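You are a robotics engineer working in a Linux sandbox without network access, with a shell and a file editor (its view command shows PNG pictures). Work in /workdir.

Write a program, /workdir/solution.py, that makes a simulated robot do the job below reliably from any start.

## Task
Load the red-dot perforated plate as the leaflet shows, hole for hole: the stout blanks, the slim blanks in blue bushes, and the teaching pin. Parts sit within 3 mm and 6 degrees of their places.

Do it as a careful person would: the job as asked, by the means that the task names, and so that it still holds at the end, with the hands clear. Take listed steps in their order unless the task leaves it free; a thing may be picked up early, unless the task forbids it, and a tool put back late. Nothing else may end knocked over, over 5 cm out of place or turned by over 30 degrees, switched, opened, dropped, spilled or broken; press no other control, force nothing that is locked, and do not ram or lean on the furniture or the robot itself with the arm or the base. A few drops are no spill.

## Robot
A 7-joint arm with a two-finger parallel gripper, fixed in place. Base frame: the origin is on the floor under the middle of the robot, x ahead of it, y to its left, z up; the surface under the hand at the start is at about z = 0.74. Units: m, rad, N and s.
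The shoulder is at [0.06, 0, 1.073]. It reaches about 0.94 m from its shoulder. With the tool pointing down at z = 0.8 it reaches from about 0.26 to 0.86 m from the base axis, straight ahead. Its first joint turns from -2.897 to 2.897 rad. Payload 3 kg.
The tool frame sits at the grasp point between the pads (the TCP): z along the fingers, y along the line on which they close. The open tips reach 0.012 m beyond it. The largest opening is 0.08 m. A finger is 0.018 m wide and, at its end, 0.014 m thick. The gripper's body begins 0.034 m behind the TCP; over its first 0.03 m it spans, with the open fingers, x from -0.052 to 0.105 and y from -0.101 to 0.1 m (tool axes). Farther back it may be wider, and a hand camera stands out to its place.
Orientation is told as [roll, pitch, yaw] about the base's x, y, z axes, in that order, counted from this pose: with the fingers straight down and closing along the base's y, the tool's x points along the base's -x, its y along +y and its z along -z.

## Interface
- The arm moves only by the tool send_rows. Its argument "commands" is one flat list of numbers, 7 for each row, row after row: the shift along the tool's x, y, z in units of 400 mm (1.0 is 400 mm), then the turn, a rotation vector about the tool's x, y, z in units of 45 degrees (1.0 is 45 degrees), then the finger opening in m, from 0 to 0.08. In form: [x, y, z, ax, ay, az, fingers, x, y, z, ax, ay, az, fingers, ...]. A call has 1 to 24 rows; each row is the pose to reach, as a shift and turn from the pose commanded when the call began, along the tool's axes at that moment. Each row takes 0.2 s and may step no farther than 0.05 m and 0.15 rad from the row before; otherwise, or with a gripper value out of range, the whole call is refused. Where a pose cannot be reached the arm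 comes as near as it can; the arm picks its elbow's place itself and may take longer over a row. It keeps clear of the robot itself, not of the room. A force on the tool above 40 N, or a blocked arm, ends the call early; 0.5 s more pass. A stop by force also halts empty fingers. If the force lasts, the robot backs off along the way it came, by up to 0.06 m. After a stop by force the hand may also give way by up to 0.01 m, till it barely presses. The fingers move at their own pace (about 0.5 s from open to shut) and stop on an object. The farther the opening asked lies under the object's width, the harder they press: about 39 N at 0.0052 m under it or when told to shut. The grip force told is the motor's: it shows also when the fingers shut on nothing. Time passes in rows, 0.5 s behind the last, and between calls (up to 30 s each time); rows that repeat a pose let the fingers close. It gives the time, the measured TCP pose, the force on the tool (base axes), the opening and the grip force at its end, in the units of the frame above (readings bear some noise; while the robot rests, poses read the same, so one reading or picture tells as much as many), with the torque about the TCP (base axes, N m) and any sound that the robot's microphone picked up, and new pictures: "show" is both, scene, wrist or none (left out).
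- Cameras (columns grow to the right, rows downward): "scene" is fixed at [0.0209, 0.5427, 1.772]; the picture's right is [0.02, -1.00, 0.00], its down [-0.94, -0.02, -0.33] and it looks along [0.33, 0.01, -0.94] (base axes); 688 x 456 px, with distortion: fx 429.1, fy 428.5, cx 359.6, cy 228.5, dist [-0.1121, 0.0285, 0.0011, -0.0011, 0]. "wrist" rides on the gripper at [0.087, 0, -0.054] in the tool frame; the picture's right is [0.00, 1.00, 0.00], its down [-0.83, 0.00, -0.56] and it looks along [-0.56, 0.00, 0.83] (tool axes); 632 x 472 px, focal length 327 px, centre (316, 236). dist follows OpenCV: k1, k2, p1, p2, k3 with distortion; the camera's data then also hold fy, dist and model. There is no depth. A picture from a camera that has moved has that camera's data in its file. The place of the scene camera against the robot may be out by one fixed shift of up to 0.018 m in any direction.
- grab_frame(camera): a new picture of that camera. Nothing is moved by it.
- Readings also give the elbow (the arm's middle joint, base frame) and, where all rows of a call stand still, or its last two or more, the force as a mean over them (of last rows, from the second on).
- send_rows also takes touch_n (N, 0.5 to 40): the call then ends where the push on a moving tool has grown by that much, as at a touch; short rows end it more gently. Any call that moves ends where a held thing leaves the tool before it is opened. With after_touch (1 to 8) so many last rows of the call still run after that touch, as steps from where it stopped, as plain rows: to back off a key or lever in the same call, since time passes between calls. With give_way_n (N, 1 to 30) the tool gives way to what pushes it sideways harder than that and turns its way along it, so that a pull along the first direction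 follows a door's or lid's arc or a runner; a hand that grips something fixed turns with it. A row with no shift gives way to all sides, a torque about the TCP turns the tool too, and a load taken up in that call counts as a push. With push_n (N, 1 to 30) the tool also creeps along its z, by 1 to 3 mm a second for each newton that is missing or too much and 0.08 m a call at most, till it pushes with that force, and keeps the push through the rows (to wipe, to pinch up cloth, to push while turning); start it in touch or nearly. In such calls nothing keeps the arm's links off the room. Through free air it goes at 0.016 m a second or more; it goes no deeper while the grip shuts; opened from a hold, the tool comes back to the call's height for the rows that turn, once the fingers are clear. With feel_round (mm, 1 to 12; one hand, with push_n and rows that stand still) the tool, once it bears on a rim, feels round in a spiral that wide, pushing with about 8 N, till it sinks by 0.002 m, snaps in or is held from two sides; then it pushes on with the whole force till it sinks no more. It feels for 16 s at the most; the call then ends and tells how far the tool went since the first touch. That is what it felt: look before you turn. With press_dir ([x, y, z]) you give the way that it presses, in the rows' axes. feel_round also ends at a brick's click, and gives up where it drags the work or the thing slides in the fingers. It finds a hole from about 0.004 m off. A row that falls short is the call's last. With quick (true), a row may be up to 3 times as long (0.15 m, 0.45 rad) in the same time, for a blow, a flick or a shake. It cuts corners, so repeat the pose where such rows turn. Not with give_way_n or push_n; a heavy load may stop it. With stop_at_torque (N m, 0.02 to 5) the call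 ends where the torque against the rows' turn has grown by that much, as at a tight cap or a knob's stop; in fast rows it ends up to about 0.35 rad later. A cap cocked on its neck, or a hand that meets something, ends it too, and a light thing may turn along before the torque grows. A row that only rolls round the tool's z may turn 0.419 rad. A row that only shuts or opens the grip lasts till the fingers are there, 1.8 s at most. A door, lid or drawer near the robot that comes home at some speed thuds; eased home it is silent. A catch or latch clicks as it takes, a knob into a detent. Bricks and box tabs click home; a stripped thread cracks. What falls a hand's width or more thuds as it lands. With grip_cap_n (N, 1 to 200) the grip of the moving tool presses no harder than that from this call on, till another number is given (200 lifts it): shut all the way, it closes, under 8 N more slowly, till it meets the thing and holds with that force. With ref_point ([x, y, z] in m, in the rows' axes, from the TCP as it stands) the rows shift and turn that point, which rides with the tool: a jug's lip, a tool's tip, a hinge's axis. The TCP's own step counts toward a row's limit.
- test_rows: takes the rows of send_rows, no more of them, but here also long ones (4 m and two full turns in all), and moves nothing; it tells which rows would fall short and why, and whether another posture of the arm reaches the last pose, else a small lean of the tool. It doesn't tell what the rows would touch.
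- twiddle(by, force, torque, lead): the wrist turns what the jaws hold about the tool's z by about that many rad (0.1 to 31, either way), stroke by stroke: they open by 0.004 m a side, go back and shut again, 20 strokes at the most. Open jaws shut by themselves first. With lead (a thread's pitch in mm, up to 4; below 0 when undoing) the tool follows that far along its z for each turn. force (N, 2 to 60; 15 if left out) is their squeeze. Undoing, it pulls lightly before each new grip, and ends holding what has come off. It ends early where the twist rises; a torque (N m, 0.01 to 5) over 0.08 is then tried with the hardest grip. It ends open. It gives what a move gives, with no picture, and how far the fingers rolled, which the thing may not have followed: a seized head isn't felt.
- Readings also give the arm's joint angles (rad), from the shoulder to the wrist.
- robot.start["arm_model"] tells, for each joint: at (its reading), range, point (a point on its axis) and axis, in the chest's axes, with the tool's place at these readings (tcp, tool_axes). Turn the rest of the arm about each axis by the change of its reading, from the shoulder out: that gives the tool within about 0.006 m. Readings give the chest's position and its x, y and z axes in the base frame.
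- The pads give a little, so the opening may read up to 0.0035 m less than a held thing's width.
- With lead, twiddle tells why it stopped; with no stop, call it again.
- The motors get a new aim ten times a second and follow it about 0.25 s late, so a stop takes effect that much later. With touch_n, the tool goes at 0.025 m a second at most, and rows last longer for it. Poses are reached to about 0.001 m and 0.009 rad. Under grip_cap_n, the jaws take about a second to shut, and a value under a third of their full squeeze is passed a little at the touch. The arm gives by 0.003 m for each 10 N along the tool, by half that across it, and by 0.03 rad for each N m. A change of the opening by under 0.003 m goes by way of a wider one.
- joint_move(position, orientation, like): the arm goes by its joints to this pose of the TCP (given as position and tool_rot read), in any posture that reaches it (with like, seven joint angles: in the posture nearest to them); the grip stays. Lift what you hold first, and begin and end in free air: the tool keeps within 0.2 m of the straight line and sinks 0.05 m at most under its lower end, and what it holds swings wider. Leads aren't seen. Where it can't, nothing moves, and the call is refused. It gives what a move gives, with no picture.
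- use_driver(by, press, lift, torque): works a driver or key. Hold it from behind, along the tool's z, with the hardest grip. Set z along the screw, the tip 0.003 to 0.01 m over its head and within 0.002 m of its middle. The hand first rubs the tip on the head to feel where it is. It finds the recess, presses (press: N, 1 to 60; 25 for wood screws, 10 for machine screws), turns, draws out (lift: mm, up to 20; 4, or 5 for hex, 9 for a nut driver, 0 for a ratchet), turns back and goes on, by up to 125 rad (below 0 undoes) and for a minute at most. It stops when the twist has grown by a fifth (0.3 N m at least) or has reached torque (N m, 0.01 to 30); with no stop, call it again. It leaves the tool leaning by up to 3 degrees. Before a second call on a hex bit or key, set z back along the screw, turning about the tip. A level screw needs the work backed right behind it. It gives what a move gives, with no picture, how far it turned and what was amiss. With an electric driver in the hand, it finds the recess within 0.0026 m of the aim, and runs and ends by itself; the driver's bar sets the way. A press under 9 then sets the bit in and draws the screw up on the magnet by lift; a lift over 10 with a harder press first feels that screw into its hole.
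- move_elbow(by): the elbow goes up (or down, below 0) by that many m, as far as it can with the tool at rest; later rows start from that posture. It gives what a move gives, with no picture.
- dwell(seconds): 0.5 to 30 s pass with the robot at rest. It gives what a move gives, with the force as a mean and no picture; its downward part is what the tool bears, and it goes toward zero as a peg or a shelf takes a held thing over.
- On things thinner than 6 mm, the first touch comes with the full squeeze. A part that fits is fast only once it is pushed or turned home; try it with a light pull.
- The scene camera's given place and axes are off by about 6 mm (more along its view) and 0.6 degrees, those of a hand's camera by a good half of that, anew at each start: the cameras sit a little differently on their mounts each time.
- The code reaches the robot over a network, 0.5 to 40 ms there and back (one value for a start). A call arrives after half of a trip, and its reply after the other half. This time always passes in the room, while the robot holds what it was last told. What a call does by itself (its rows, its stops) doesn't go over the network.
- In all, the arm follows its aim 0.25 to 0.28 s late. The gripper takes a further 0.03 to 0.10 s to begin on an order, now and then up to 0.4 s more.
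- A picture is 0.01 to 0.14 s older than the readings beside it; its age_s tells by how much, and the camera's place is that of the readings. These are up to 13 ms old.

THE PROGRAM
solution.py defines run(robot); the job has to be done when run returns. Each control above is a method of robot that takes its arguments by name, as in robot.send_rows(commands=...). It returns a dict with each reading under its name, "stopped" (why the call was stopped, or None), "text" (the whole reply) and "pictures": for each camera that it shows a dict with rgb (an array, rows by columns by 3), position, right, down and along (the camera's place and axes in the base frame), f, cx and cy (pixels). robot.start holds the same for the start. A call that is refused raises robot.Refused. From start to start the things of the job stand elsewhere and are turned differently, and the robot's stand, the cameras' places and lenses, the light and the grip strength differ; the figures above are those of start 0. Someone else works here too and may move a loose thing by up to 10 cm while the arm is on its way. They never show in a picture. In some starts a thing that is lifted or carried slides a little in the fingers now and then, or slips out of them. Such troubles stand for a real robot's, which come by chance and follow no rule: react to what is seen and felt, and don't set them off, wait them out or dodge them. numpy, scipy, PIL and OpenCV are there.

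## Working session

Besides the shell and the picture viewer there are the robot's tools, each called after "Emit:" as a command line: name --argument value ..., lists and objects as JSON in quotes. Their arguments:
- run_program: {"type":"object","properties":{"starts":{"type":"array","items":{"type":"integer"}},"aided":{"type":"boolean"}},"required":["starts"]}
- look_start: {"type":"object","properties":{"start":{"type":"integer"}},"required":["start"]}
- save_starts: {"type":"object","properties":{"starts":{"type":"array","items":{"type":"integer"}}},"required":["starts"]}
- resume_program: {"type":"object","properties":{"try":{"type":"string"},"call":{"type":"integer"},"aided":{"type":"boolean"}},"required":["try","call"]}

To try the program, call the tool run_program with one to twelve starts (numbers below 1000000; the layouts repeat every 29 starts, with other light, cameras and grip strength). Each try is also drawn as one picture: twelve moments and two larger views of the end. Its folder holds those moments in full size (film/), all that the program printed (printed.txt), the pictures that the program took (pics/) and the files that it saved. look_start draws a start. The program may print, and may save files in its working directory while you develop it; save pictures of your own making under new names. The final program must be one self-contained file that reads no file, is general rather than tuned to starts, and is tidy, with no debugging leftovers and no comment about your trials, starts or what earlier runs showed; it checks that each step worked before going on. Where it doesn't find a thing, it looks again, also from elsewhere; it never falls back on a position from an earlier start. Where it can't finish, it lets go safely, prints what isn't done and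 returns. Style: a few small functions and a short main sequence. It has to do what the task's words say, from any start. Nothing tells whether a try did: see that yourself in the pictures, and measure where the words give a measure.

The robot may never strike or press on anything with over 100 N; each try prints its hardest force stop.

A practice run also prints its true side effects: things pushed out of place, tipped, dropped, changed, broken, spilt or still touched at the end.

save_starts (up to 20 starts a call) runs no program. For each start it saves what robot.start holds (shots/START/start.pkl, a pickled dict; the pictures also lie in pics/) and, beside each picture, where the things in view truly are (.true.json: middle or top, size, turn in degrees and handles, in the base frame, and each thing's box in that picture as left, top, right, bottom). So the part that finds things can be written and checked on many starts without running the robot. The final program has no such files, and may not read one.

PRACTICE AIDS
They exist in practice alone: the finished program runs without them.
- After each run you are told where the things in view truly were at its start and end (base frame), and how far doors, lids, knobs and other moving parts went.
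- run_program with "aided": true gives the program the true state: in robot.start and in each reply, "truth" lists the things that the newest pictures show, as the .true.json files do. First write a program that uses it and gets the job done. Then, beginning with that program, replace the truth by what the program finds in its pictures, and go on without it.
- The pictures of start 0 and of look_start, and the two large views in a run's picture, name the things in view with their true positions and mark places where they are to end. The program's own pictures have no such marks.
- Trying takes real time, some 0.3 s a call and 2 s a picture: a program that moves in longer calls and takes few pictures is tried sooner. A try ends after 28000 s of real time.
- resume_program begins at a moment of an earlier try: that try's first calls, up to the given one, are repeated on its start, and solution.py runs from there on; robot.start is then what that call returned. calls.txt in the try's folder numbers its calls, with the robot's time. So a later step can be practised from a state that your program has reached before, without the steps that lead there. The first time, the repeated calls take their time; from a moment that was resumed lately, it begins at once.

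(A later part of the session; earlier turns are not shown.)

```bash
cd /workdir; sed -n 1,480p main.py
```

```text
"""Loads the red-dot perforated plate as the leaflet shows.

The hand's camera is calibrated on the plate's holes. Everything else is found by fitting known outlines to its
pictures. A pose of the tool is (x, y, z, yaw, pitch); the fingers always close along a level line.
"""
from copy import copy
from dataclasses import dataclass, field, replace

import cv2
import numpy as np
from scipy.optimize import least_squares
from scipy.spatial.transform import Rotation


class Mishap(Exception):
    """A step did not go as planned."""


# ---------------------------------------------------------------- geometry

UP = np.array([0.0, 0.0, 1.0])
TOOL_DOWN = np.diag([-1.0, 1.0, -1.0])
SHOULDER = np.array([0.06, 0.0, 1.073])


def turned(yaw, pitch=0.0):
    return Rotation.from_euler('yz', np.stack(np.broadcast_arrays(pitch, yaw), -1)).as_matrix()


def unit(v):
    return v / (np.linalg.norm(v, axis=-1, keepdims=True) + 1e-12)


def wrap(angle):
    return (angle + np.pi) % (2 * np.pi) - np.pi


def azimuth(p):
    return np.arctan2(p[..., 1] - SHOULDER[1], p[..., 0] - SHOULDER[0])


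def polar(az, radius, z):
    return np.array([SHOULDER[0] + radius * np.cos(az), SHOULDER[1] + radius * np.sin(az), z])


def circle(n):
    a = np.arange(n) * 2 * np.pi / n
    return np.c_[np.cos(a), np.sin(a), np.zeros(n)]


def box(x, y, z, step=np.inf):
    """Points on the faces of a box (in mm), the corners alone unless a step is given."""
    lines = [np.linspace(a, b, int(abs(b - a) / step) + 2) for a, b in (x, y, z)]
    points = np.stack(np.meshgrid(*lines), -1).reshape(-1, 3)
    return points[((points == points.min(0)) | (points == points.max(0))).any(1)] / 1000


def lathe(*rings):
    """Points of a turned piece, from rings given as (height, radius) in mm."""
    return np.concatenate([circle(32) * r + h * UP for h, r in rings]) / 1000


# ---------------------------------------------------------------- the things of the job

# Each thing is a list of convex pieces. A part stands on its foot, the end that goes into the hole. The plate is
# counted from the middle of its rims, the leaflet and its "from above" panel from the red dot on that panel.
SHAPES = {
    'stout': [lathe((0, 5.4), (1.3, 6.72), (98.8, 6.72), (100, 5.6))],
    'bush': [lathe((0, 5.1), (1.8, 6.8), (21.5, 6.8)), lathe((21.5, 10.33), (32.7, 10.33), (33.2, 9.85))],
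    'slim': [lathe((0, 3), (0.9, 3.82), (79.1, 3.82), (80, 3))],
    'pin': [lathe((0, 5.2), (1.5, 6.65), (27, 6.65)), lathe((27, 7.5), (30, 10.1), (67.7, 10.1), (69.6, 8.2))],
    'narrow holder': [box((-90, 90), (-35, 35), (30, 30))],
    'wide holder': [box((-90, 90), (-45, 45), (30, 30))],
    'plate': [box((-120, 120), (-95, 95), (-39.3, -27.3)), box((-95, 95), (-75, 75), (-27.3, 0.7))],
    'panel': [box((-5.5, 125.5), (-5.3, 98.2), (0, 0))],
    'leaflet': [box((-277, 146), (w, w + 6), (-300 * (w > 270), 0)) for w in range(-24, 282, 6)]}


@dataclass(frozen=True)
class Part:
    length: float
    width: float  # where it is gripped
    grip: float  # height of that place above the foot
    sink: float  # depth of the foot under the plate's rims when it is home
    mouth: float = 0.0  # height over the rims of the opening that takes it
    lean: float = np.pi / 2  # from upright, when it lies


PARTS = {'stout': Part(0.100, 0.014, 0.081, 0.0243),  # in the order of the leaflet's steps
         'bush': Part(0.033, 0.021, 0.0275, 0.0208, lean=1.42),
         'slim': Part(0.080, 0.008, 0.061, 0.0243, mouth=0.0122),
         'pin': Part(0.082, 0.021, 0.056, 0.0243)}
TOPS = {'narrow holder': box((-88, 88), (-33, 33), (30, 30), 1.5), 'wide holder': box((-88, 88), (-43, 43), (30, 30), 1.5),
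        'plate': box((-93, 93), (-73, 73), (0, 0), 1.5), 'leaflet': box((-275, 144), (-22, 276), (0, 0), 1.5)}
HOLES = np.array([[(c - 3) * 0.023, (r - 2.5) * 0.0234, 0.0] for r in range(6) for c in range(7)])
HOLE_RADIUS = 0.0075
RED_DOT = np.array([-0.087, -0.0673, 0.0])
RIM = 0.0393  # over the bench
PANEL_SCALE, PANEL_DOT, PANEL_SLOPE = 0.69, 0.022, 1.05


@dataclass(eq=False)
class Body:
    kind: str
    at: np.ndarray
    axes: np.ndarray
    floor: float = 0.0  # what is lower than this is hidden
    score: float = 0.0  # share of its outline that the pictures show
    reach_down: float = 0.0  # how much nearer to its foot than usual a part is gripped

    def place(self, points):
        return self.at + points @ self.axes.T

    def along(self, height):
        return self.at + self.axes[:, 2] * height

    def moved(self, step):
        return replace(self, at=self.at + step[:3], axes=Rotation.from_rotvec(step[3:]).as_matrix() @ self.axes)

    @property
    def grip(self):
        return PARTS[self.kind].grip - self.reach_down

    @property
    def middle(self):
        return self.along(PARTS[self.kind].length / 2) if self.kind in PARTS else self.at


@dataclass
class Scene:
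    plate: Body = None
    leaflet: Body = None
    plan: list = field(default_factory=list)  # (kind, hole) in the order of loading
    filled: list = field(default_factory=list)
    holders: list = field(default_factory=list)
    loose: list = field(default_factory=list)
    missed: list = field(default_factory=list)  # (part, pose) of grasps that failed
    spot: np.ndarray = None  # a free place on the bench
    first_views: list = field(default_factory=list)

    @property
    def bench(self):
        return self.plate.at[2] - RIM

    @property
    def fixtures(self):
        return [self.plate, self.leaflet] + self.holders

    @property
    def empty(self):
        return [place for place in self.plan if place not in self.filled]

    @property
    def seated(self):
        return [self.seat(*place) for place in self.filled]

    def seat(self, kind, hole):
        """The part as it is to stand in that hole."""
        foot = self.plate.place(HOLES[hole]) - PARTS[kind].sink * UP
        return Body(kind, foot, np.eye(3), self.plate.at[2] + PARTS[kind].mouth)

    def misses(self, part):
        return [pose for other, pose in self.missed if np.linalg.norm(other.middle - part.middle) < 0.008]

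    def relief(self, margin=0.0, without=None):
        """Gives a function that tells how high things stand within the margin of any points."""
        def cells(points):
            return (points[..., :2] * 1000 + [500.5, 1300.5]).astype(np.int32)

        heights = np.full((2600, 1900), self.bench, np.float32)
        things = self.fixtures + self.seated + self.loose
        pieces = [t.place(p) for t in things if t is not without for p in SHAPES[t.kind]]
        pieces += [t.place(lathe((70, 4), (82, 4))) for t in things if t is not without and t.kind == 'pin']
        for piece in sorted(pieces, key=lambda p: p[:, 2].max()):
            hull = cv2.convexHull(cells(piece))
            cv2.fillConvexPoly(heights, hull, piece[:, 2].max())
            cv2.polylines(heights, [hull], True, piece[:, 2].max(), max(1, int(2000 * margin)))
        return lambda points: heights.take(cells(points) @ np.int32([1, 1900]), mode='clip')


# ---------------------------------------------------------------- pictures

CAMERA_AT = np.array([0.087, 0.0, -0.054])
CAMERA_ALONG = np.array([-0.563, 0.0, 0.8265])
DISC = cv2.getStructuringElement(cv2.MORPH_ELLIPSE, (7, 7))
INK = {'bush': (0, -1.5, 1.5), 'pin': (-0.3, -0.5, -0.2), 'panel': (-0.2, -0.2, -0.2),
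       'narrow holder': (0.6, 0.2, 0.4), 'wide holder': (0.6, 0.2, 0.4)}


def fingers(opening, step=np.inf):
    h = opening * 500
    one = [box((-9, 9), (h, h + 15), (-8, 12), step), box((-10, 10), (h + 2, h + 21), (-21, -8), step),
           box((-11, 11), (h + 2, h + 27), (-36, -21), step)]
    return one + [piece * [1, -1, 1] for piece in one]


def sample(image, uv):
    flat = uv.reshape(-1, 2).astype(np.float32)
    grid = np.concatenate([flat, np.zeros((1024 - len(flat) % 1024, 2), np.float32)]).reshape(-1, 1024, 2)
    values = cv2.remap(image, grid, None, cv2.INTER_LINEAR).reshape((-1,) + image.shape[2:])
    return values[:len(flat)].reshape(uv.shape[:-1] + image.shape[2:])


class View:
    """A picture of the hand's camera. Colours are scaled so that the plate's grey is 100."""

    def __init__(self, picture, arm):
        self.raw = cv2.GaussianBlur(picture['rgb'].astype(np.float32), (0, 0), 0.7)
        self.f, self.centre = picture['f'], np.array([picture['cx'], picture['cy']])
        self.told_at = arm.tcp + arm.axes @ CAMERA_AT
        self.told_axes = Rotation.from_matrix([picture[k] for k in ('right', 'down', 'along')]).as_matrix()
        self.remount(arm.mount)
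        self.rgb = self.raw * arm.gain
        hidden = np.zeros(self.raw.shape[:2], np.uint8)
        for piece in fingers(arm.reading['opening']):
            cv2.fillConvexPoly(hidden, cv2.convexHull(self.project(arm.tcp + piece @ arm.axes.T).astype(np.int32)), 1)
        hidden[[0, -1]] = hidden[:, [0, -1]] = 1
        self.depth = 2 - 2 * cv2.dilate(hidden, np.ones((9, 9))).astype(np.float32)  # how far each px sees

    def remount(self, mount):
        self.at = self.told_at + mount[:3] @ self.told_axes
        self.axes = Rotation.from_rotvec(mount[3:]).as_matrix() @ self.told_axes

    def project(self, points):
        c = (points - self.at) @ self.axes.T
        return self.f * c[..., :2] / np.maximum(c[..., 2:], 0.005) + self.centre

    def locate(self, points):
        """The px of the points, and whether they are in sight."""
        uv = self.project(points)
        return uv, abs((points - self.at) @ self.axes[2]) < sample(self.depth, uv)

    def sees(self, points):
        return self.locate(points)[1]

    def hide_behind(self, things):
        """Takes what lies behind the tops of these things out of sight."""
        points = np.concatenate([thing.place(TOPS[thing.kind]) for thing in things])
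        uv, seen = self.locate(points)
        depth = np.full_like(self.depth, 2)
        np.minimum.at(depth, tuple(uv[seen].round().astype(int).T[::-1]), (points[seen] - self.at) @ self.axes[2])
        self.depth = np.minimum(self.depth, cv2.erode(depth, np.ones((5, 5))) + 0.012)

    def on_level(self, uv, z):
        ray = np.append((uv - self.centre) / self.f, 1) @ self.axes
        return self.at + ray * (z - self.at[2]) / min(ray[2], -1e-3)

    def news(self, earlier, z):
        """A copy that shows only what has changed since the nearest earlier view, on white and without highlights."""
        twin, uv = min(earlier, key=lambda v: np.linalg.norm(v.at - self.at)), np.float32(self.centre + 150 * circle(4)[:, :2])
        warp = cv2.getPerspectiveTransform(np.float32([twin.project(self.on_level(p, z)) for p in uv]), uv)
        before = cv2.warpPerspective(twin.raw, warp, self.depth.shape[::-1])
        change = cv2.morphologyEx((abs(self.raw - before) / (self.raw + before + 10)).max(2), cv2.MORPH_CLOSE, DISC)
        view = copy(self)
        view.rgb = 160 + (cv2.morphologyEx(self.rgb, cv2.MORPH_OPEN, DISC) - 160) * (6 * change[..., None]).clip(0, 1)
        return view

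    def red_spots(self, z):
        r, g, b = cv2.split(self.rgb)
        _, _, stats, centres = cv2.connectedComponentsWithStats(np.uint8(r - np.maximum(g, b) > 0.25 * r + 6))
        return [self.on_level(c, z) for c, s in zip(centres[1:], stats[1:]) if 8 <= s[4] <= 2500]


def tinted(kind, views, points):
    """For each point, the share of the views in which it has the colour of that kind of thing."""
    votes = looks = 0
    for view in views:
        uv, seen = view.locate(points)
        r, g, b = np.moveaxis(sample(view.rgb, uv), -1, 0)
        blue, dark, green = b > 1.3 * g + 2, g + b < 55, 2 * g > 1.1 * (r + b)
        metal = ~(blue | dark) & (g < np.where(green, 65, 120))  # it may mirror the bench, but dimly
        tints = {'bush': blue, 'pin': dark, 'bench': green & ~dark, 'stout': metal, 'slim': metal}
        votes, looks = votes + (seen & tints.get(kind, ~(blue | green) & (g > 90))), looks + seen
    return votes / (looks + 0.2)


def nearest(views, body, count):
    """The views that show the body best."""
    return sorted(views, key=lambda v: np.linalg.norm(v.at - body.at) + ~v.sees(body.middle))[:count]


def outline(view, body, spacing=2):
    """Points of the body's silhouette that the view can show, with their outward normals in the picture."""
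    points, normals, rims = [], [], []
    for piece in SHAPES[body.kind]:
        corners = body.place(piece)
        flat = view.project(corners).astype(np.float32)
        a = cv2.convexHull(flat, returnPoints=False).ravel()
        b = np.roll(a, -1)
        length = np.linalg.norm(flat[b] - flat[a], axis=1) + 1e-9
        out = (flat[b] - flat[a]) @ [[0, -1], [1, 0]] / length[:, None]
        stops = np.arange(0.5, min(length.sum(), 3000) - 0.1, spacing)
        along = np.interp(stops, np.r_[0, length.cumsum()], np.arange(len(a) + 1))
        k, t = along.astype(int), (along % 1)[:, None]
        points.append(corners[a[k]] * (1 - t) + corners[b[k]] * t)
        normals.append(out[k])
        rims.append((out, (out * flat[a]).sum(1)))
    points, normals = np.concatenate(points), np.concatenate(normals)
    uv, keep = view.locate(points)
    keep &= points[:, 2] > body.floor
    for out, limit in rims:
        keep &= ((uv + normals) @ out.T - limit).max(1) > 0
    return points[keep], normals[keep]


def contrast(body, inside, outside):
    """How much a colour stands out from its neighbour in the way that this thing does."""
    step = inside - outside
    if body.kind not in INK and abs(body.axes[2, 2]) > 0.99:  # a standing blank has dark sides and a bright top
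        return np.sqrt(step ** 2 @ np.float32([0.4] * 3))
    return (step @ np.float32(INK.get(body.kind, (-0.2, -0.9, 0)))).clip(0)


def edges(view, body, reach):
    """For each point of the outline: px to the edge in the picture, its strength, px per move of the body, height."""
    points, normals = outline(view, body)
    offsets = np.arange(-reach - 1.5, reach + 1.6, 0.5)
    colour = sample(view.rgb, view.project(points)[:, None] + normals[:, None] * offsets[:, None])
    rise, offsets = contrast(body, colour[:, :-2], colour[:, 2:]), offsets[1:-1]
    peak = (rise / (1 + (offsets / reach) ** 2))[:, 2:-2].argmax(1) + 2
    near = rise ** 3 * (abs(offsets - offsets[peak, None]) < 1.1) + 1e-9
    strength = rise[np.arange(len(peak)), peak] / (0.04 * colour.mean((1, 2)) + 1.5)
    c, arms = (points - view.at) @ view.axes.T, points - body.at
    push = view.f / c[:, 2:] * np.c_[normals, -(normals * c[:, :2]).sum(1) / c[:, 2]] @ view.axes
    return near @ offsets / near.sum(1), 1 - 1 / (1 + strength ** 2), np.c_[push, np.cross(arms, push)], arms @ body.axes[:, 2]


def fit(body, views, slack, reaches=(6, 4, 3, 3, 3)):
    """Moves the body onto its edges in the views. The columns of slack are its likely moves (shift and turn)."""
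    x = np.zeros(slack.shape[1])
    for reach in reaches:
        miss, strength, moves, height = map(np.concatenate, zip(*[edges(v, body.moved(slack @ x), reach) for v in views]))
        moves, step = moves @ slack, 0 * x
        for scale in (reach, reach / 2, reach / 4, reach / 4):
            weighted = moves.T * strength / (1 + ((miss - moves @ step) / scale) ** 2) ** 2
            step = np.linalg.solve(weighted @ moves + np.eye(len(x)), weighted @ miss - x)
        x += step
    agreement = strength / (1 + (miss - moves @ step) ** 4)
    score = agreement.sum() / (len(miss) + 10)
    if body.kind in PARTS:  # its two ends count as much as its sides
        for end in (height < 0.002, height > SHAPES[body.kind][-1][-1, 2] - 0.002):
            score *= ((agreement[end].sum() + 5 * score + 1e-9) / ((end.sum() + 5) * score + 1e-9)) ** 0.3
    return replace(body.moved(slack @ x), score=score)


def refit(body, views, reaches=(6, 4, 3, 3, 3)):
    """Fits a thing that rests on something."""
    tilt = 0.05 if body.kind in PARTS and abs(body.axes[2, 2]) < 0.99 else 0.001
    return fit(body, views, np.diag([0.002, 0.002, 0.0005 + 0.02 * tilt, tilt, tilt, 0.1]), reaches)


# ---------------------------------------------------------------- the plate and the leaflet

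def find_plate(view, bench=0.74):
    """The plate as the best grid of dark holes beside a red spot."""
    web = np.array([[0, 0, 0], [1, 0, 0], [-1, 0, 0], [0, 1, 0], [0, -1, 0]]) * 0.0116
    turns = turned(np.radians(np.arange(360)))
    points = np.einsum('aij,hkj->ahki', turns, HOLES[:, None] + web - RED_DOT)
    best = Body('plate', UP, np.eye(3))
    for dot in view.red_spots(bench + RIM):
        uv, seen = view.locate(dot + points)
        light = sample(view.rgb.mean(2), uv)
        hole, between = light[..., 0], light[..., 1:].min(2)
        score = (seen.all(2) * ((between > 1.3 * hole + 3) + (between - hole) / (between + hole + 5))).mean(1)
        if score.max() > best.score:
            axes = turns[score.argmax()]
            best = Body('plate', dot - axes @ RED_DOT, axes, score=score.max())
    return best


def hole_centres(view, holes, reach):
    """The px of the middles of those holes whose rims show whole, by their numbers."""
    spokes, radii = circle(32), HOLE_RADIUS + np.linspace(-reach, reach, 41)
    uv, seen = view.locate(holes[:, None, None] + spokes[:, None] * radii[:, None])
    light = sample(view.rgb.mean(2), uv)
    rise = np.diff(np.minimum(light, np.median(light[..., -1], axis=1)[:, None, None]), axis=2).clip(0)
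    radii = (radii[1:] + radii[:-1]) / 2
    weight = rise ** 2 * (abs(radii - radii[rise.argmax(2)][..., None]) <= 0.0007) + 1e-9
    rims = (weight * radii).sum(2) / weight.sum(2)
    basis, found = np.c_[spokes[:, :2], np.ones(32)], {}
    for h in np.flatnonzero(seen.all((1, 2))):
        miss = np.zeros(32)
        for _ in range(6):
            w = 1 / np.hypot(1, miss / 0.0002)
            x = np.linalg.lstsq(basis * w[:, None], rims[h] * w, rcond=None)[0]
            miss = basis @ x - rims[h]
        if np.mean(abs(miss) < 0.0006) > 0.75 and abs(x[2] - HOLE_RADIUS) < 0.0009:
            found[h] = view.project(holes[h] + [x[0], x[1], 0])
    return found


def calibrate(arm, views, last_seen):
    """Finds the plate's place, how the camera sits on its mount and its white balance; gives the plate."""
    guesses = [(v, p) for v in views if (p := find_plate(v)).score > 0.7]
    if len(guesses) < 4:  # something may be lying on the red dot
        guesses = [(v, last_seen) for v in views if v.sees(last_seen.at)]
    plate = max((p for _, p in guesses), key=lambda p: p.score)
    x = np.r_[arm.mount, plate.at, np.arctan2(plate.axes[1, 0], plate.axes[0, 0])]

    def misses(x):
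        holes, out = x[6:9] + HOLES @ turned(x[9]).T, [x[:3] / 0.01, x[3:6] / 0.02]
        for view, found in seen:
            view.remount(x[:6])
            out += [(view.project(holes[list(found)]) - list(found.values())).ravel()] if found else []
        return np.concatenate(out)

    for reach in (0.004, 0.0025, 0.002):
        seen = [(v, hole_centres(v, p.place(HOLES), reach)) for v, p in guesses]
        if sum(len(found) for _, found in seen) < 50:
            raise Mishap('the holes of the plate do not show well')
        x = least_squares(misses, x, loss='soft_l1', f_scale=0.3, x_scale=0.001).x
        plate = Body('plate', x[6:9], turned(x[9]))
        guesses = [(v, plate) for v, _ in guesses]
    webs = plate.place(HOLES + [0.0115, 0.0117, 0])
    greys = np.concatenate([sample(v.raw, v.project(webs))[v.sees(webs)] for v, _ in guesses])
    arm.mount, arm.gain = x[:6], 100 / np.median(greys, axis=0)
    for view in views:
        view.remount(arm.mount)
        view.rgb = view.raw * arm.gain
    return plate


def find_panel(views, plate):
    """The leaflet's picture of the plate from above, as the best dark oblong with a red spot in its corner."""
    slack, slope = np.diag([0.005, 0.005, 0.001, 0.005, 0.005, 0.1]), Rotation.from_euler('x', PANEL_SLOPE).as_matrix()
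    guesses = [fit(Body('panel', dot, turned(azimuth(plate.at) - np.pi / 2 + yaw) @ slope), [view], slack, (10, 4))
               for view in views for dot in view.red_spots(plate.at[2] - RIM + PANEL_DOT)
               if 0.1 < np.linalg.norm(dot - plate.at) < 0.4 for yaw in np.linspace(-0.6, 0.6, 7)]
    panels = [fit(g, views, slack) for g in sorted(guesses, key=lambda g: -g.score)[:8]]
    if not panels or max(p.score for p in panels) < 0.5:
        raise Mishap('the leaflet does not show well')
    return max(panels, key=lambda p: p.score)


def read_plan(views, panel):
    """Which kind of part goes into which hole: a bright disc is a stout blank, a blue ring a bush, a dark disc the pin."""
    radii = np.array([0.002, 0.0055, 0.0125])[:, None, None]
    rings = panel.place(PANEL_SCALE * ((HOLES - RED_DOT)[:, None, None] + circle(12) * radii))
    looks = [[] for _ in HOLES]
    for view in views:
        uv, seen = view.locate(rings)
        core, ring, web = np.median(sample(view.rgb, uv) + 1, axis=2).swapaxes(0, 1)
        for h in np.flatnonzero(seen.all((1, 2))):
            looks[h].append([core[h, 1] / web[h, 1], ring[h, 1] / web[h, 1], ring[h, 2] / ring[h, 0]])
    if not all(looks):
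        raise Mishap('part of the plan is hidden')
    tones = np.array([np.median(look, axis=0) for look in looks])
    core, ring, blue = (tones / np.median(tones, axis=0)).T
    bush = blue > 1.3
    marks = {'stout': ~bush & (core > 1.2) & (ring > 0.85), 'bush': bush, 'slim': bush, 'pin': ~bush & (ring < 0.85)}
    if not all(m.any() for m in marks.values()):
        raise Mishap('the plan cannot be read')
    return [(kind, int(hole)) for kind in PARTS for hole in np.flatnonzero(marks[kind])]


def see_plate(scene, view):
    """Follows small shifts of the plate by those holes that the view shows steeply enough."""
    holes = scene.plate.place(HOLES)
    steep = view.sees(holes) & (unit(view.at - holes)[:, 2] > 0.5)
    found = {h: uv for h, uv in hole_centres(view, holes, 0.0035).items() if steep[h]}
    if len(found) < 3 and steep.sum() > 20:
        raise Mishap('the plate is no longer where it was')
    if len(found) < 5:
        return
    seen = np.array([view.on_level(uv, scene.plate.at[2]) for uv in found.values()])

    def shifted(x):
        return scene.plate.moved(np.r_[x[:2], 0, 0, 0, x[2] * 10])

    x = least_squares(lambda x: np.r_[(shifted(x).place(HOLES[list(found)]) - seen).ravel(), 0.3 * x[2]],
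                      np.zeros(3), loss='soft_l1', f_scale=0.0002).x
    scene.plate = shifted(x)


# ---------------------------------------------------------------- loose things

def postures(kind, fallen):
    """Ways in which a thing may rest: its axes, and its place from the point where it meets the surface."""
    if kind not in PARTS:
        return [(axes, 0 * UP) for axes in turned(np.arange(0, np.pi, 0.08))]
```

```bash
cd /workdir; sed -n 481,1000p main.py
```

```text
    part, points = PARTS[kind], np.concatenate(SHAPES[kind])
    if not fallen:
        return [(np.eye(3), 0 * UP), (np.eye(3), -part.sink * UP)]
    step = 0.008 / part.length
    leans = part.lean + step * np.arange(-int(1 / step), 1 + int(1 / step) * (kind in INK))
    ways = [(axes, -axes @ points[(points @ axes[2]).argmin()])
            for lean in leans for axes in turned(np.arange(0, 2 * np.pi, step), lean)]
    if kind == 'bush':  # on its head
        ways.append((turned(0, np.pi), part.length * UP))
    if kind == 'slim':  # aslant in a hole that has no bush
        ways += [(axes, -part.sink * axes[:, 2]) for axes in turned(np.arange(0, 2 * np.pi, 0.3), 0.3)]
    return ways


def borne(part, feet, axis, reliefs):
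    """Whether a fallen part would be clear of other things, and held up on both sides of its middle."""
    line = feet[:, None] + np.linspace(0, part.length, 11)[:, None] * axis
    held = line[..., 2] - reliefs[1](line) < part.width / 2 + 0.003
    return (line[..., 2] > reliefs[0](line)).all(1) & held[:, :6].any(1) & held[:, 5:].any(1)


def search(kind, views, cells, scene, fallen=False):
    """Tries the thing's outline in each posture on the cells where its colour shows; gives the best for each tile."""
    part, reliefs, guesses = PARTS.get(kind), (scene.relief(), scene.relief(0.008)), []
    probes = np.outer([0.6, 0.8, 0.4], UP) * part.length if part else SHAPES[kind][0][::2] * [0.9, 0.75, 1]
    near = 0.004 * circle(4) + (0.006 if part else 0.03) * UP
    cells = cells[tinted(kind, views, cells[:, None] + near).max(1) > 0.55]
    for axes, offset in postures(kind, fallen):
        fits = cells[cells[:, 2] + offset[2] > scene.bench - 0.001]
        if abs(axes[2, 2]) < 0.95:
            fits = fits[borne(part, fits + offset, axes[:, 2], reliefs)]
        for probe in probes:
            fits = fits[tinted(kind, views, fits + offset + axes @ probe) > 0.55] if len(fits) else fits
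        tiles = np.floor(fits / [0.04, 0.04, 0.005]) @ [1, 1e3, 1e6]
        for group in (fits[tiles == tile] for tile in np.unique(tiles)):
            body = Body(kind, group.mean(0) + offset, axes, group[0, 2] - 0.002)
            total, count = np.zeros(len(group)), 5
            for view in nearest(views, body, 4):
                points, normals = outline(view, body, 6 if part else 15)
                uv, gap = view.project(points + (group - group.mean(0))[:, None]), normals * (2 if part else 4)
                rise = contrast(body, sample(view.rgb, uv - gap), sample(view.rgb, uv + gap))
                total, count = total + (rise / (rise + 15)).sum(1), count + len(points)
            guesses.append(replace(body, at=group[total.argmax()] + offset, score=total.max() / count))
    return guesses


def clash(a, b):
    """Whether two things would take up the same room."""
    if a.kind not in PARTS:
        return np.linalg.norm(a.at - b.at) < 0.06
    first, second = (t.along(np.arange(0, PARTS[t.kind].length, 0.004)[:, None]) for t in (a, b))
    return np.linalg.norm(first[:, None] - second, axis=2).min() < 0.3 * (PARTS[a.kind].width + PARTS[b.kind].width)


def best_fits(guesses, views, known, count):
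    """Fits the best guesses that keep clear of known things, one for each place."""
    fitted, guesses = [], sorted(guesses, key=lambda g: -g.score)[:1500]
    guesses = [g for g in guesses if not any(clash(g, thing) for thing in known)]
    while guesses and len(fitted) < count:
        rivals = [g for g in guesses if np.hypot(*(g.middle - guesses[0].middle)[:2]) < 0.016]
        fitted.append(max((refit(g, nearest(views, g, 6)) for g in rivals[:5]), key=lambda b: b.score))
        guesses = [g for g in guesses if g not in rivals and not (fitted[-1].score > 0.65 and clash(g, fitted[-1]))]
    return fitted


def borne_out(fitted, known, least):
    """Those fits that the pictures bear out and that clash with nothing better."""
    found = []
    for body in sorted(fitted, key=lambda b: -b.score):
        if body.score > least and not any(clash(body, other) for other in known + found):
            found.append(body)
    return found


def find_parts(kind, views, cells, scene):
    """The loose parts of one kind. Fallen ones are sought if too few stand, or if they could be taken for standing."""
    wanted, known = sum(place[0] == kind for place in scene.empty), scene.seated + scene.loose
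    fitted = best_fits(search(kind, views, cells, scene), views, known, 10) if wanted else []
    parts = borne_out(fitted, known, 0.5)
    if sum(kind != 'bush' and not scene.misses(part) for part in parts) < wanted:
        views = views if kind in INK else [view.news(scene.first_views, scene.bench + 0.02) for view in views]
        fitted += best_fits(search(kind, views, cells, scene, fallen=True), views, known, 25)
    parts = borne_out(fitted, known, 0.4)
    wanted += sum(bool(scene.misses(part)) for part in parts)
    return [part for rank, part in enumerate(parts) if rank < wanted or part.score > 0.55]


def bench_cells(views, scene):
    """A grid of points 2 mm apart round the plate, which of them show bare bench, and which lie within its edges."""
    steps = np.arange(-0.62, 0.62, 0.002)
    grid = scene.plate.place(np.stack(np.meshgrid(steps, steps[120:-140], [-RIM]), -1)[:, :, 0])
    bare = cv2.morphologyEx(np.uint8(tinted('bench', views, grid) > 0.4), cv2.MORPH_OPEN, np.ones((9, 9)))
    within = cv2.fillConvexPoly(0 * bare, cv2.convexHull(cv2.findNonZero(bare)), 1)
    return grid, bare > 0, cv2.erode(within, np.ones((15, 15))) > 0


def find_things(views, scene):
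    """Fills the scene with the holders, the parts that are home, the loose parts and a free spot."""
    scene.holders, scene.filled, scene.loose = [], [], []
    grid, bare, within = bench_cells(views, scene)
    cells = grid[::2, ::2][within[::2, ::2] & (scene.relief(0.02)(grid[::2, ::2]) < scene.bench + 0.001)]
    guesses = [g for kind in ('narrow holder', 'wide holder') for g in search(kind, views, cells, scene)]
    scene.holders = borne_out(best_fits(guesses, views, [], 6), [], 0.5)[:2]
    for view in views:
        view.hide_behind(scene.fixtures)
    radius = np.linalg.norm((grid - SHOULDER)[..., :2], axis=-1)
    cells = grid[within & (radius < 0.93) & (scene.relief(0.008)(grid) == scene.relief(0.008, scene.leaflet)(grid))]
    cells[:, 2] = scene.relief()(cells)
    scene.filled = [place for place in scene.plan if is_home(scene.seat(*place), views)]
    for kind in ('bush', 'pin', 'stout', 'slim'):  # the plainest to see first
        scene.loose += find_parts(kind, views, cells, scene)
    room = cv2.distanceTransform(np.uint8(bare & (scene.relief(0.01)(grid) < scene.bench + 0.001)), cv2.DIST_L2, 5)
    merit = 0.002 * room.clip(0, 65) - 0.2 * abs(radius - 0.5) - 0.1 * np.linalg.norm(grid - scene.plate.at, axis=-1)
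    scene.spot = grid.reshape(-1, 3)[merit.argmax()]


def is_home(seat, views):
    """Whether the part shows in its seat, and no better anywhere above it."""
    slack, views = np.diag([0.0005, 0.0005, 0.0003, 0.01, 0.01, 0]), nearest(views, seat, 6)
    home, *higher = (fit(replace(seat, at=seat.along(h)), views, slack, (4, 3, 3)).score for h in (0, 0.004, 0.007, 0.01))
    return home > max(0.35, max(higher) - 0.15 / len(views) ** 0.5)


# ---------------------------------------------------------------- planning

HAND = np.concatenate([box((-22, 22), (-102, 102), (-46, -34), 6), box((-33, 33), (-104, 104), (-105, -46), 8),
                       box((-53, 97), (-35, 35), (-70, -47), 7), box((-53, 118), (-30, 30), (-105, -68), 8)])
REACH = 0.716  # from the shoulder to the wrist
GAP = 0.008  # by which the fingers open wider than a part
HOVER = 0.033  # height at which things are passed over
MARGINS = {0.012: 0.3, 0.006: 0.7, 0.003: 2, 0.001: 20}  # and the cost of coming that near to anything


def tool_axes(poses):
    return turned(poses[..., 3], poses[..., 4]) @ TOOL_DOWN


def arm_line(poses):
    """Points along the middle of the arm from the hand to the forearm, and the span from shoulder to wrist."""
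    z = tool_axes(poses)[..., 2]
    flange, knuckle = poses[:, :3] - 0.15 * z, poses[:, :3] - 0.207 * z
    back = SHOULDER - knuckle
    wrist = knuckle + 0.088 * unit(back - z * (back * z).sum(1, keepdims=True))
    forearm = [wrist + d * unit(SHOULDER + 0.1 * UP - wrist) for d in (0, 0.05, 0.1, 0.15, 0.2)]
    return np.stack([flange, knuckle] + forearm, 1), np.linalg.norm(wrist - SHOULDER, axis=1)


def carried(poses, points):
    return poses[:, None, :3].astype(np.float32) + np.float32(points) @ np.float32(tool_axes(poses)).swapaxes(1, 2)


def lowest(part, pitch):
    """The height of the tool at which its finger tips just clear what the part stands on or in."""
    return part.floor + 0.0018 + 0.012 * np.cos(pitch) + 0.009 * abs(np.sin(pitch))


def grasp_pose(part, yaw, pitch):
    """The tool's pose that has the part between the pads, with the finger tips clear of what the part rests on."""
    pose = np.stack(np.broadcast_arrays(0, 0, 0, yaw, pitch), -1).astype(float)
    pose[..., :3] = part.along(part.grip) - 0.005 * tool_axes(pose)[..., 2]
    pose[..., 2] = np.maximum(pose[..., 2], lowest(part, pitch) + 0.0017)
    return pose


def crowding(poses, opening, reliefs):
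    """The cost of the nearness of fingers, hand and arm to other things."""
    tips = np.concatenate(fingers(opening, 3.5))
    points = carried(poses, np.r_[tips, HAND]).reshape(-1, 3)
    number, piece = np.divmod(np.arange(len(points), dtype=np.int32), len(tips) + len(HAND))
    line = arm_line(poses)[0]
    cost = 200 * (reliefs[0.05](line) + 0.06 - line[..., 2]).max(1, initial=0)
    for margin, price in MARGINS.items():
        near = points[:, 2] - reliefs[margin](points) < np.float32(margin) * (piece >= len(tips))
        points, number, piece = points[near], number[near], piece[near]
        cost += price * np.bincount(number, minlength=len(poses)) ** 0.15
    return cost


def grasps(part, reliefs, avoid=()):
    """For each angle between tool and part, in steps of 5 degrees: the cost and the pose of its cheapest grasp."""
    axis, az = part.axes[:, 2], azimuth(part.at)
    yaws = np.arange(-1.65, 3.25, 0.1) if abs(axis[2]) > 0.99 else np.arctan2(axis[1], axis[0]) - az + np.pi * np.arange(-2, 4)
    yaws = az + yaws[(yaws > -1.7) & (yaws < 3.3)]
    lean = np.arctan2(axis[0] * np.cos(yaws) + axis[1] * np.sin(yaws), axis[2])
    pitches = wrap(lean[:, None] + np.radians(np.arange(0, 360, 5)))
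    k, angle = np.nonzero(abs(pitches) < 1.0)
    poses = grasp_pose(part, yaws[k], pitches[k, angle])
    span, z = arm_line(poses)[1], tool_axes(poses)[..., 2]
    behind = np.maximum(*(((poses[:, :3] - part.along(h)) * z).sum(1) for h in (0, PARTS[part.kind].length)))
    keep = (span < REACH) & (z @ [np.cos(az), np.sin(az), 0] < 0.45 + 0.6 * span) & (behind < 0.027)
    poses, span, angle = poses[keep], span[keep], angle[keep]
    cost = 2 * poses[:, 4] ** 2 + 0.5 * abs(poses[:, 4]) + 0.05 * (poses[:, 3] - az - 0.6) ** 2 + 30 * (span - 0.68).clip(0)
    cost += crowding(poses, PARTS[part.kind].width + GAP, reliefs)
    for pose in avoid:
        cost += 4 * np.exp(-(((poses - pose) / [0.01, 0.01, 0.01, 0.4, 0.3]) ** 2).sum(1))
    return {angle[i]: (cost[i], poses[i]) for i in np.argsort(-cost)}


def cheapest(picks, places):
    pairs = [(picks[a][0] + places[a][0], picks[a][1], places[a][1]) for a in picks if a in places]
    return min(pairs, key=lambda p: p[0], default=(np.inf, None, None))


def at_rest(part, scene, yaw=0.0, lean=0.0):
    """The part as it would stand or lie on the free spot."""
    part = replace(part, at=scene.spot, axes=turned(yaw, lean), floor=scene.bench - 0.002)
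    bottom = min(part.place(piece)[:, 2].min() for piece in SHAPES[part.kind])
    return part.moved(np.r_[(scene.spot - part.middle)[:2], scene.bench - bottom, 0, 0, 0])


def ways(scene, part, seat):
    """Ever better ways to bring the part toward the seat: cost, the part as it is taken, both poses, and the goal."""
    reliefs = {margin: scene.relief(margin, without=part) for margin in (*MARGINS, 0.05)}
    usual, best = PARTS[part.kind], np.inf
    flipped = replace(part, at=part.along(usual.length), axes=part.axes * [1, -1, -1])
    ends = [part, flipped] if part.kind not in INK and abs(part.axes[2, 2]) < 0.9 else [part]
    homes = grasps(replace(seat, floor=seat.floor - 0.001), reliefs)
    rests = [(0, 0, 0)] + [(yaw, lean, usual.lean) for yaw in np.arange(12) * np.pi / 6 for lean in (usual.lean, 1.85)
                           if lean == usual.lean or part.kind == 'bush']
    for down in np.array([0, 0.15, 0.3] if abs(part.axes[2, 2]) < 0.9 else [0]) * usual.length:
        for way in (replace(end, reach_down=down) for end in ends):
            picks, toll = grasps(way, reliefs, scene.misses(part)), 2 + 2 * (down > 0)
            if down == 0:
                cost, pick, place = cheapest(picks, homes)
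                best = min(best, cost)
                yield cost, way, pick, place, seat
            for yaw, lean, settled in rests:
                if min((cost for cost, _ in picks.values()), default=np.inf) + toll + 3 < best:
                    goal = at_rest(way, scene, yaw, lean)
                    cost, pick, place = cheapest(picks, grasps(goal, reliefs))
                    cost += toll + cheapest(grasps(at_rest(part, scene, yaw, settled), reliefs), homes)[0]
                    best = min(best, cost)
                    yield cost, way, pick, place, goal


def plan(scene, seat):
    """The part to take next, nearest to the plate first, and the best way for it."""
    best = 60, None
    for part in sorted(scene.loose, key=lambda p: np.linalg.norm(p.middle - scene.plate.at)):
        if part.kind == seat.kind and best[0] > 3:
            cost, *way = min(ways(scene, part, seat), key=lambda w: w[0])
            on_plate = np.linalg.norm((part.middle - scene.plate.at)[:2]) < 0.11
            doubt = 5 * len(scene.misses(part)) + 50 * max(0.55 - part.score, 0)
            best = min(best, (cost + doubt - 10 * on_plate, part, *way), key=lambda b: b[0])
    if best[1] is None:
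        raise Mishap(f'no {seat.kind} is in sight and within reach')
    return best[1:]


# ---------------------------------------------------------------- the arm

class Arm:
    def __init__(self, robot):
        self.robot, self.reading = robot, robot.start
        self.opening, self.yaw = 0.08, robot.start['tool_rot'][2]
        self.mount, self.gain = np.zeros(6), np.ones(3, np.float32)
        self.held = None  # the part in the fingers, in the tool's frame

    @property
    def tcp(self):
        return np.array(self.reading['position'])

    @property
    def axes(self):
        return Rotation.from_euler('xyz', self.reading['tool_rot']).as_matrix() @ TOOL_DOWN

    @property
    def pose(self):
        a = self.axes
        return np.r_[self.tcp, self.yaw + wrap(np.arctan2(-a[0, 1], a[1, 1]) - self.yaw), np.arctan2(a[2, 0], -a[2, 2])]

    @property
    def part(self):
        return Body(self.held.kind, self.tcp + self.axes @ self.held.at, self.axes @ self.held.axes)

    def hold(self, part):
        self.held = Body(part.kind, (part.at - self.tcp) @ self.axes, self.axes.T @ part.axes)

    def follow(self, poses, **options):
        """Goes through the poses and comes to rest; tells whether nothing stopped it."""
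        for start in range(0, len(poses), 21):
            rows = poses[np.minimum(np.arange(start, min(start + 21, len(poses)) + 2), min(start + 21, len(poses)) - 1)]
            shifts = (rows[:, :3] - self.tcp) @ self.axes / 0.4
            turns = Rotation.from_matrix(self.axes.T @ tool_axes(rows)).as_rotvec()
            commands = np.c_[shifts, turns * (abs(turns).max() > 0.007) / (np.pi / 4), np.full(len(rows), self.opening)]
            try:
                self.reading = self.robot.send_rows(commands=commands.ravel().tolist(), **options)
            except self.robot.Refused:
                return False
            self.yaw = rows[-1, 3]
            if self.held and self.reading['opening'] < 0.5 * PARTS[self.held.kind].width:
                kind, self.held = self.held.kind, None
                raise Mishap(f'the {kind} is not in the fingers')
            if self.reading['stopped'] or np.linalg.norm(self.tcp - rows[-1, :3]) > 0.012:
                return False
        return True

    def move(self, goal, step=0.03, **options):
        return self.follow(line_of(self.pose, goal, step), **options)

    def shift(self, by, step=0.03, **options):
        return self.move(self.pose + np.r_[by, 0, 0], step, **options)

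    def settle(self, goal, point=np.zeros(3)):
        """Brings the tool to the pose, exactly so at one point of its frame."""
        for _ in range(5):
            miss = goal[:3] + tool_axes(goal) @ point - self.tcp - self.axes @ point
            if abs(goal - self.pose)[3:].max() > 0.012:
                self.move(goal, 0.008)
            elif np.linalg.norm(miss * [1, 1, 0.5]) > 0.0006:
                self.shift(miss, 0.008)

    def set_fingers(self, opening):
        self.opening = opening
        self.follow(np.tile(self.pose, (3, 1)))

    def look(self):
        return View(self.robot.grab_frame(camera='wrist')['pictures']['wrist'], self)


def drawn_in(poses, reach):
    """The poses, moved toward the robot as far as it takes to keep the wrist within that reach."""
    for _ in range(3):
        poses[:, :2] -= unit(poses[:, :2] - SHOULDER[:2]) * (arm_line(poses)[1] - reach).clip(0)[:, None]
    return poses


def line_of(start, goal, step=0.03):
    """Poses along the straight way, but with the arm no more stretched than need be."""
    way, spans = goal - start, arm_line(np.array([start, goal]))[1]
    n = int(max(np.linalg.norm(way[:3]) / step, np.linalg.norm(way[3:]) / 0.11)) + 1
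    share = np.linspace(0, 1, n + 1)[1:]
    return drawn_in(start + way * share[:, None], np.interp(share, [0, 1], spans).clip(0.69, REACH + 0.002))


def travel(arm, scene, goal):
    """Goes up and across to above the goal, no lower than it, with room under the hand for its load to slide."""
    start, across = arm.pose, line_of(arm.pose, goal, 0.01)
    load = [arm.held.place(piece[::4]) for piece in SHAPES[arm.held.kind]] if arm.held else []
    points = carried(across, np.concatenate([HAND[::3], *fingers(arm.reading['opening']), *load]))
    line = arm_line(across)[0]
    lift = np.maximum((scene.relief(0.015)(points) + HOVER - points[..., 2]).max(1),
                      (scene.relief(0.05)(line) + 0.075 - line[..., 2]).max(1))
    z = max((across[:, 2] + lift).max(), start[2], goal[2])
    over_start, over_goal = drawn_in(np.array([np.r_[p[:2], z, p[3:]] for p in (start, goal)]), REACH)
    if not arm.follow(np.r_[line_of(start, over_start), [over_start], line_of(over_start, over_goal)]):
        raise Mishap('the way is blocked')


def raised(pose, by):
    return pose + np.r_[0, 0, by, 0, 0]


# ---------------------------------------------------------------- the job

TURNS = (0, 0, 0.7, -0.7, 1.2, 0.3, -1.1)  # for the looks round, as long as they bring no more parts home


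def view_from(arm, pose):
    if not arm.move(pose, 0.04):
        raise Mishap('the way to a viewpoint is blocked')
    return arm.look()


def view_of(arm, point, distance, yaw, pitch, aside=0.0):
    pose = np.r_[point, azimuth(point) + yaw, pitch]
    pose[:3] -= tool_axes(pose) @ (CAMERA_AT + distance * CAMERA_ALONG + [0, aside, 0])
    return view_from(arm, drawn_in(pose[None], 0.7)[0])


def seek_plate(arm):
    start = azimuth(arm.tcp)
    for az in np.array([0, 0.6, -0.6, 1.2, -1.2]) + start / 2:
        plate = find_plate(view_from(arm, np.r_[polar(az, 0.47, 1.1), az, 0.1]))
        if plate.score > 0.7:
            return plate
    raise Mishap('the plate is not in sight')


def look_round(arm, scene, turn):
    """Notes what stands where. With a turn, it also looks farther afield and with the hand turned by that much."""
    plate = scene.plate or seek_plate(arm)
    views = [view_of(arm, plate.at, 0.25, *way) for way in
             ((-1.4, 0.45, 0.05), (-0.7, -0.05, -0.05), (0.8, 0.0, 0.05), (1.6, 0.45, -0.05), (2.6, 0.2, 0))]
    rings = [(0.5, 0, 0.3, np.linspace(0.6, -0.6, 4)), (0.65, 0, 0.2, np.linspace(-0.6, 0.6, 5))]
    if turn:
        rings += [(0.58, turn, 0.25, np.linspace(0.7, -0.7, 5)), (0.4, 0, 0.35, np.linspace(-0.9, 0.9, 4))]
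    for radius, yaw, pitch, sweep in rings:
        views += [view_from(arm, np.r_[polar(az, radius, 1.05), az + yaw, pitch]) for az in azimuth(plate.at) + sweep]
    scene.plate = None
    scene.plate = calibrate(arm, views, plate)
    panel = find_panel(views, scene.plate)
    scene.leaflet = replace(panel, kind='leaflet')
    if not scene.plan:
        views += [view_of(arm, panel.place(-PANEL_SCALE * RED_DOT), 0.33, yaw, 0.0) for yaw in (0.4, -0.2)]
        scene.plan = read_plan(views, panel)
    scene.first_views = scene.first_views or views
    for view in scene.first_views:
        view.remount(arm.mount)
    find_things(views, scene)


def check_in_place(things, view):
    for thing in things:
        if len(outline(view, thing)[0]) > 25 and refit(thing, [view]).score < 0.3:
            raise Mishap(f'a {thing.kind} is no longer where it was')


def pick(arm, scene, part, pose):
    """Takes the part, checking from above and from close by that it is still there."""
    arm.opening, views = PARTS[part.kind].width + GAP, []
    travel(arm, scene, raised(pose, 0.11))
    for height in (0.11, 0.04):
        arm.move(raised(pose, height), 0.02)
        views.append(arm.look())
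        views[-1].hide_behind(scene.fixtures)
        check_in_place([part], views[-1])
        part = refit(part, views)
        pose = grasp_pose(part, pose[3], pose[4])
    arm.settle(raised(pose, 0.04))
    if not arm.move(raised(pose, 0.004), 0.005, touch_n=5):
        raise Mishap(f'the hand met something on its way to the {part.kind}')
    arm.settle(pose)
    arm.set_fingers(0.0)
    if abs(arm.reading['opening'] - PARTS[part.kind].width) > 0.003:
        raise Mishap(f'the fingers did not close on the {part.kind}')
    grip, y = part.grip, arm.axes[:, 1]
    axis = unit(part.axes[:, 2] - y * (y @ part.axes[:, 2]))
    foot = part.along(grip) - y * (y @ (part.along(grip) - arm.tcp)) - grip * axis
    arm.hold(Body(part.kind, foot, np.c_[np.cross(y, axis), y, axis]))
    if not arm.shift(0.035 * UP, 0.008):
        raise Mishap(f'the {part.kind} does not come free')


def see_held(arm, view):
    """Follows the part in the fingers, where it may have slid down or swung."""
    x, y, z = arm.axes.T
    swing = np.r_[np.cross(y, arm.part.at - arm.tcp), y]
    slack = np.c_[np.r_[x, 0, 0, 0] * 0.0005, np.r_[y, 0, 0, 0] * 0.0005, np.r_[z, 0, 0, 0] * 0.002, swing * 0.003]
    slides = [0 * UP] + [way * d for way in (-UP, z) for d in np.arange(0.003, 0.028, 0.003)]
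    fits = [fit(arm.part.moved(np.r_[slide, 0, 0, 0]), [view], slack, (5, 4, 3, 3)) for slide in slides]
    arm.hold(max(fits, key=lambda part: part.score - 0.3 * np.linalg.norm(part.at - arm.part.at) ** 0.5))


def pose_for(arm, goal, yaw):
    """The tool's pose that brings the held part's foot to the goal's and gives it the goal's lean."""
    def lean(axis):
        return np.arctan2(axis[0], axis[2])

    pose = np.r_[goal.at, yaw, wrap(lean(goal.axes[:, 2] @ turned(yaw)) - lean(TOOL_DOWN @ arm.held.axes[:, 2]))]
    pose[:3] -= tool_axes(pose) @ arm.held.at
    return pose


def over(arm, seat, yaw, height):
    """The tool's pose that holds the part's foot so high over the mouth of its hole."""
    return raised(pose_for(arm, seat, yaw), seat.floor - seat.at[2] + height)


def lower_in(arm, seat, yaw):
    """Lowers the part into the hole, feeling round for it if it meets the rim; tells whether it is in."""
    if arm.move(over(arm, seat, yaw, 0.005), 0.005, touch_n=6):
        arm.settle(over(arm, seat, yaw, 0.004), arm.held.at)
    home = pose_for(arm, seat, yaw)
    arm.shift((max(home[2], lowest(seat, home[4])) - arm.tcp[2]) * UP, 0.003, touch_n=8)
    if arm.part.at[2] > seat.floor - 0.009:
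        arm.follow(np.tile(arm.pose, (2, 1)), push_n=6, feel_round=4, press_dir=(-UP @ arm.axes).tolist())
    return arm.part.at[2] < seat.floor - 0.009


def insert(arm, scene, place, yaw):
    """Puts the held part into its hole, aiming anew if it stays out."""
    travel(arm, scene, over(arm, scene.seat(*place), yaw, HOVER))
    for _ in range(4):
        arm.move(over(arm, scene.seat(*place), yaw, HOVER), 0.02)
        view = arm.look()
        see_held(arm, view)
        see_plate(scene, view)
        if lower_in(arm, scene.seat(*place), yaw):
            return
        arm.shift(0.015 * UP, 0.008)
    raise Mishap(f'the {place[0]} does not go into its hole')


def let_go(arm):
    arm.held = None
    if arm.opening == 0:
        arm.set_fingers(min(arm.reading['opening'] + GAP, 0.08))
    arm.shift(0.05 * UP, 0.012)


def set_down(arm, scene, goal, yaw):
    travel(arm, scene, raised(pose_for(arm, goal, yaw), HOVER))
    see_held(arm, arm.look())
    arm.move(raised(pose_for(arm, goal, yaw), HOVER), 0.02)
    arm.move(raised(pose_for(arm, goal, yaw), 0.006), 0.005, touch_n=3)
    arm.move(raised(pose_for(arm, goal, yaw), -0.006), 0.002, touch_n=3)
    let_go(arm)


def load(arm, scene, place):
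    """Brings one part to its place and tells whether it is home; one that needs a new grip is set down instead."""
    seat = scene.seat(*place)
    part, way, pick_pose, place_pose, goal = plan(scene, seat)
    scene.missed.append((part, pick_pose))
    pick(arm, scene, way, pick_pose)
    scene.missed.pop()
    scene.loose.remove(part)
    if goal is not seat:
        set_down(arm, scene, goal, place_pose[3])
        return False
    insert(arm, scene, place, place_pose[3])
    let_go(arm)
    view = arm.look()
    see_plate(scene, view)
    if not is_home(scene.seat(*place), [view]):
        raise Mishap(f'the {seat.kind} is not home')
    scene.filled.append(place)
    return True
```

```bash
cd /workdir; sed -n 1000,1039p main.py; cat stub.py; cat droptest.py; cat sm.sh; ls runs; cat runs/018_start19/printed.txt | tail -20
```

```text
def get_clear(arm, scene):
    """Sets down what is still in the fingers, on the free spot or else on what is under it, and takes the hand up."""
    if arm.held:
        yaw = azimuth(scene.spot) + 1.2
        goals = [at_rest(arm.held, scene, yaw, lean) for lean in (0, np.pi / 2, -np.pi / 2)]
        try:
            set_down(arm, scene, min(goals, key=lambda g: abs(pose_for(arm, g, yaw)[4])), yaw)
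        except Mishap:
            drop, arm.held = (arm.tcp[2] - scene.bench if arm.held else 0), None
            arm.shift(-drop * UP, 0.004, touch_n=3)
    let_go(arm)
    arm.move(np.r_[arm.tcp[:2], 1.05, arm.pose[3:]])
    arm.opening = 0.08


def report(scene):
    for kind, hole in scene.empty:
        print(f'Not done: no {kind} is home in row {hole // 7 + 1}, column {hole % 7 + 1} from the red dot.')
    if not scene.empty:
        print('The plate is loaded.' if scene.plan else 'Not done: the plate or its leaflet could not be read.')


def run(robot):
    arm, scene = Arm(robot), Scene()
    setbacks = most = 0
    while setbacks < len(TURNS):
        try:
            look_round(arm, scene, TURNS[setbacks])
            if not scene.empty:
                break
            for place in scene.empty:
                if not load(arm, scene, place):
                    break
        except Mishap as mishap:
            print(f'Looking again: {mishap}.')
        get_clear(arm, scene)
        setbacks, most = (0, len(scene.filled)) if len(scene.filled) > most else (setbacks + 1, most)
    report(scene)
import sys; sys.path.insert(0,'/workdir')
import importlib,main,dev
def run(robot):
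    importlib.reload(main); importlib.reload(dev); dev.run(main,robot)
"""development only: loads some parts, drops the others on their way, then takes one round of pictures"""
import sys; sys.path.insert(0,'/workdir')
import numpy as np, main as m, dev
class Cut(Exception): pass
def job(robot):
    arm, scene = m.Arm(robot), m.Scene()
    rng=np.random.default_rng(int(abs(robot.start['joint_angles'][0] if 'joint_angles' in robot.start else robot.start['position'][0])*1e4)+SEED)
    m.look_round(arm, scene, 0)
    for n,place in enumerate(scene.empty):
        try:
            if n not in (2,6,9,10,11):
                m.load(arm, scene, place); continue
            seat = scene.seat(*place)
            part, way, pick_pose, place_pose, goal = m.plan(scene, seat)
            m.pick(arm, scene, way, pick_pose); scene.loose.remove(part)
            f0=arm.follow
            def follow(poses,**o):
                d=np.linalg.norm(poses[:,:2]-poses[0,:2],axis=1); k0=int(np.argmax(d>0.02))
                k=int(rng.integers(k0,len(poses)))
                rows=poses[:k+3]
                if k>12: f0(poses[:k-6]); rows=poses[k-6:k+3]
                from scipy.spatial.transform import Rotation as R
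                sh=(rows[:,:3]-arm.tcp)@arm.axes/0.4; tu=R.from_matrix(arm.axes.T@m.tool_axes(rows)).as_rotvec()/(np.pi/4)
                op=np.zeros(len(rows)); op[-4:]=m.PARTS[part.kind].width+0.003
                arm.reading=robot.send_rows(commands=np.c_[sh,tu,op].ravel().tolist()); arm.yaw=rows[-1,3]
                arm.held=None; arm.opening=op[-1]; raise Cut()
            arm.follow=follow
            try: m.travel(arm, scene, m.over(arm, seat, place_pose[3], m.HOVER))
            except Cut: pass
            finally: del arm.follow
            arm.set_fingers(0.04); arm.shift(0.08*m.UP)
        except m.Mishap as e:
            print('mishap',e); m.get_clear(arm,scene)
    m.get_clear(arm,scene)
    m.find_things=lambda *a:None
    dev.say('last round from',dev.COUNT[0]())
    m.look_round(arm, scene, 0)
SEED=0
def run(robot):
    import importlib; importlib.reload(m); importlib.reload(dev)
    m.run=job; dev.run(m,robot)
#!/bin/bash
# short summary of runs
for r in "$@"; do python watch.py $r | grep -vE "gloves|marker|leaflet" | cut -c1-180; grep -E "MISHAP|False|stop@|^\[.*plan .*\)$" $r/trace.txt | sed 's/the force on the tool changed by as much as was asked; the commanded pos/touch/' | cut -c1-210 | head -${N:-25}; done
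002_start1
004_start4
005_start4
006_start12
006_start4
007_start11
007_start2
007_start21
007_start22
007_start24
007_start9
008_start9
009_start9
010_start11
010_start13
010_start2
010_start21
010_start24
010_start5
011_start4
012_start4
013_start1
013_start3
013_start7
013_start8
014_start3
015_start11
015_start2
015_start21
015_start5
016_start18
016_start2
016_start24
016_start5
017_start0
017_start10
017_start14
017_start6
017_start9
018_start12
018_start15
018_start16
018_start17
018_start19
018_start20
Looking again: a bush is no longer where it was.
Looking again: the slim is not in the fingers.
The plate is loaded.
```

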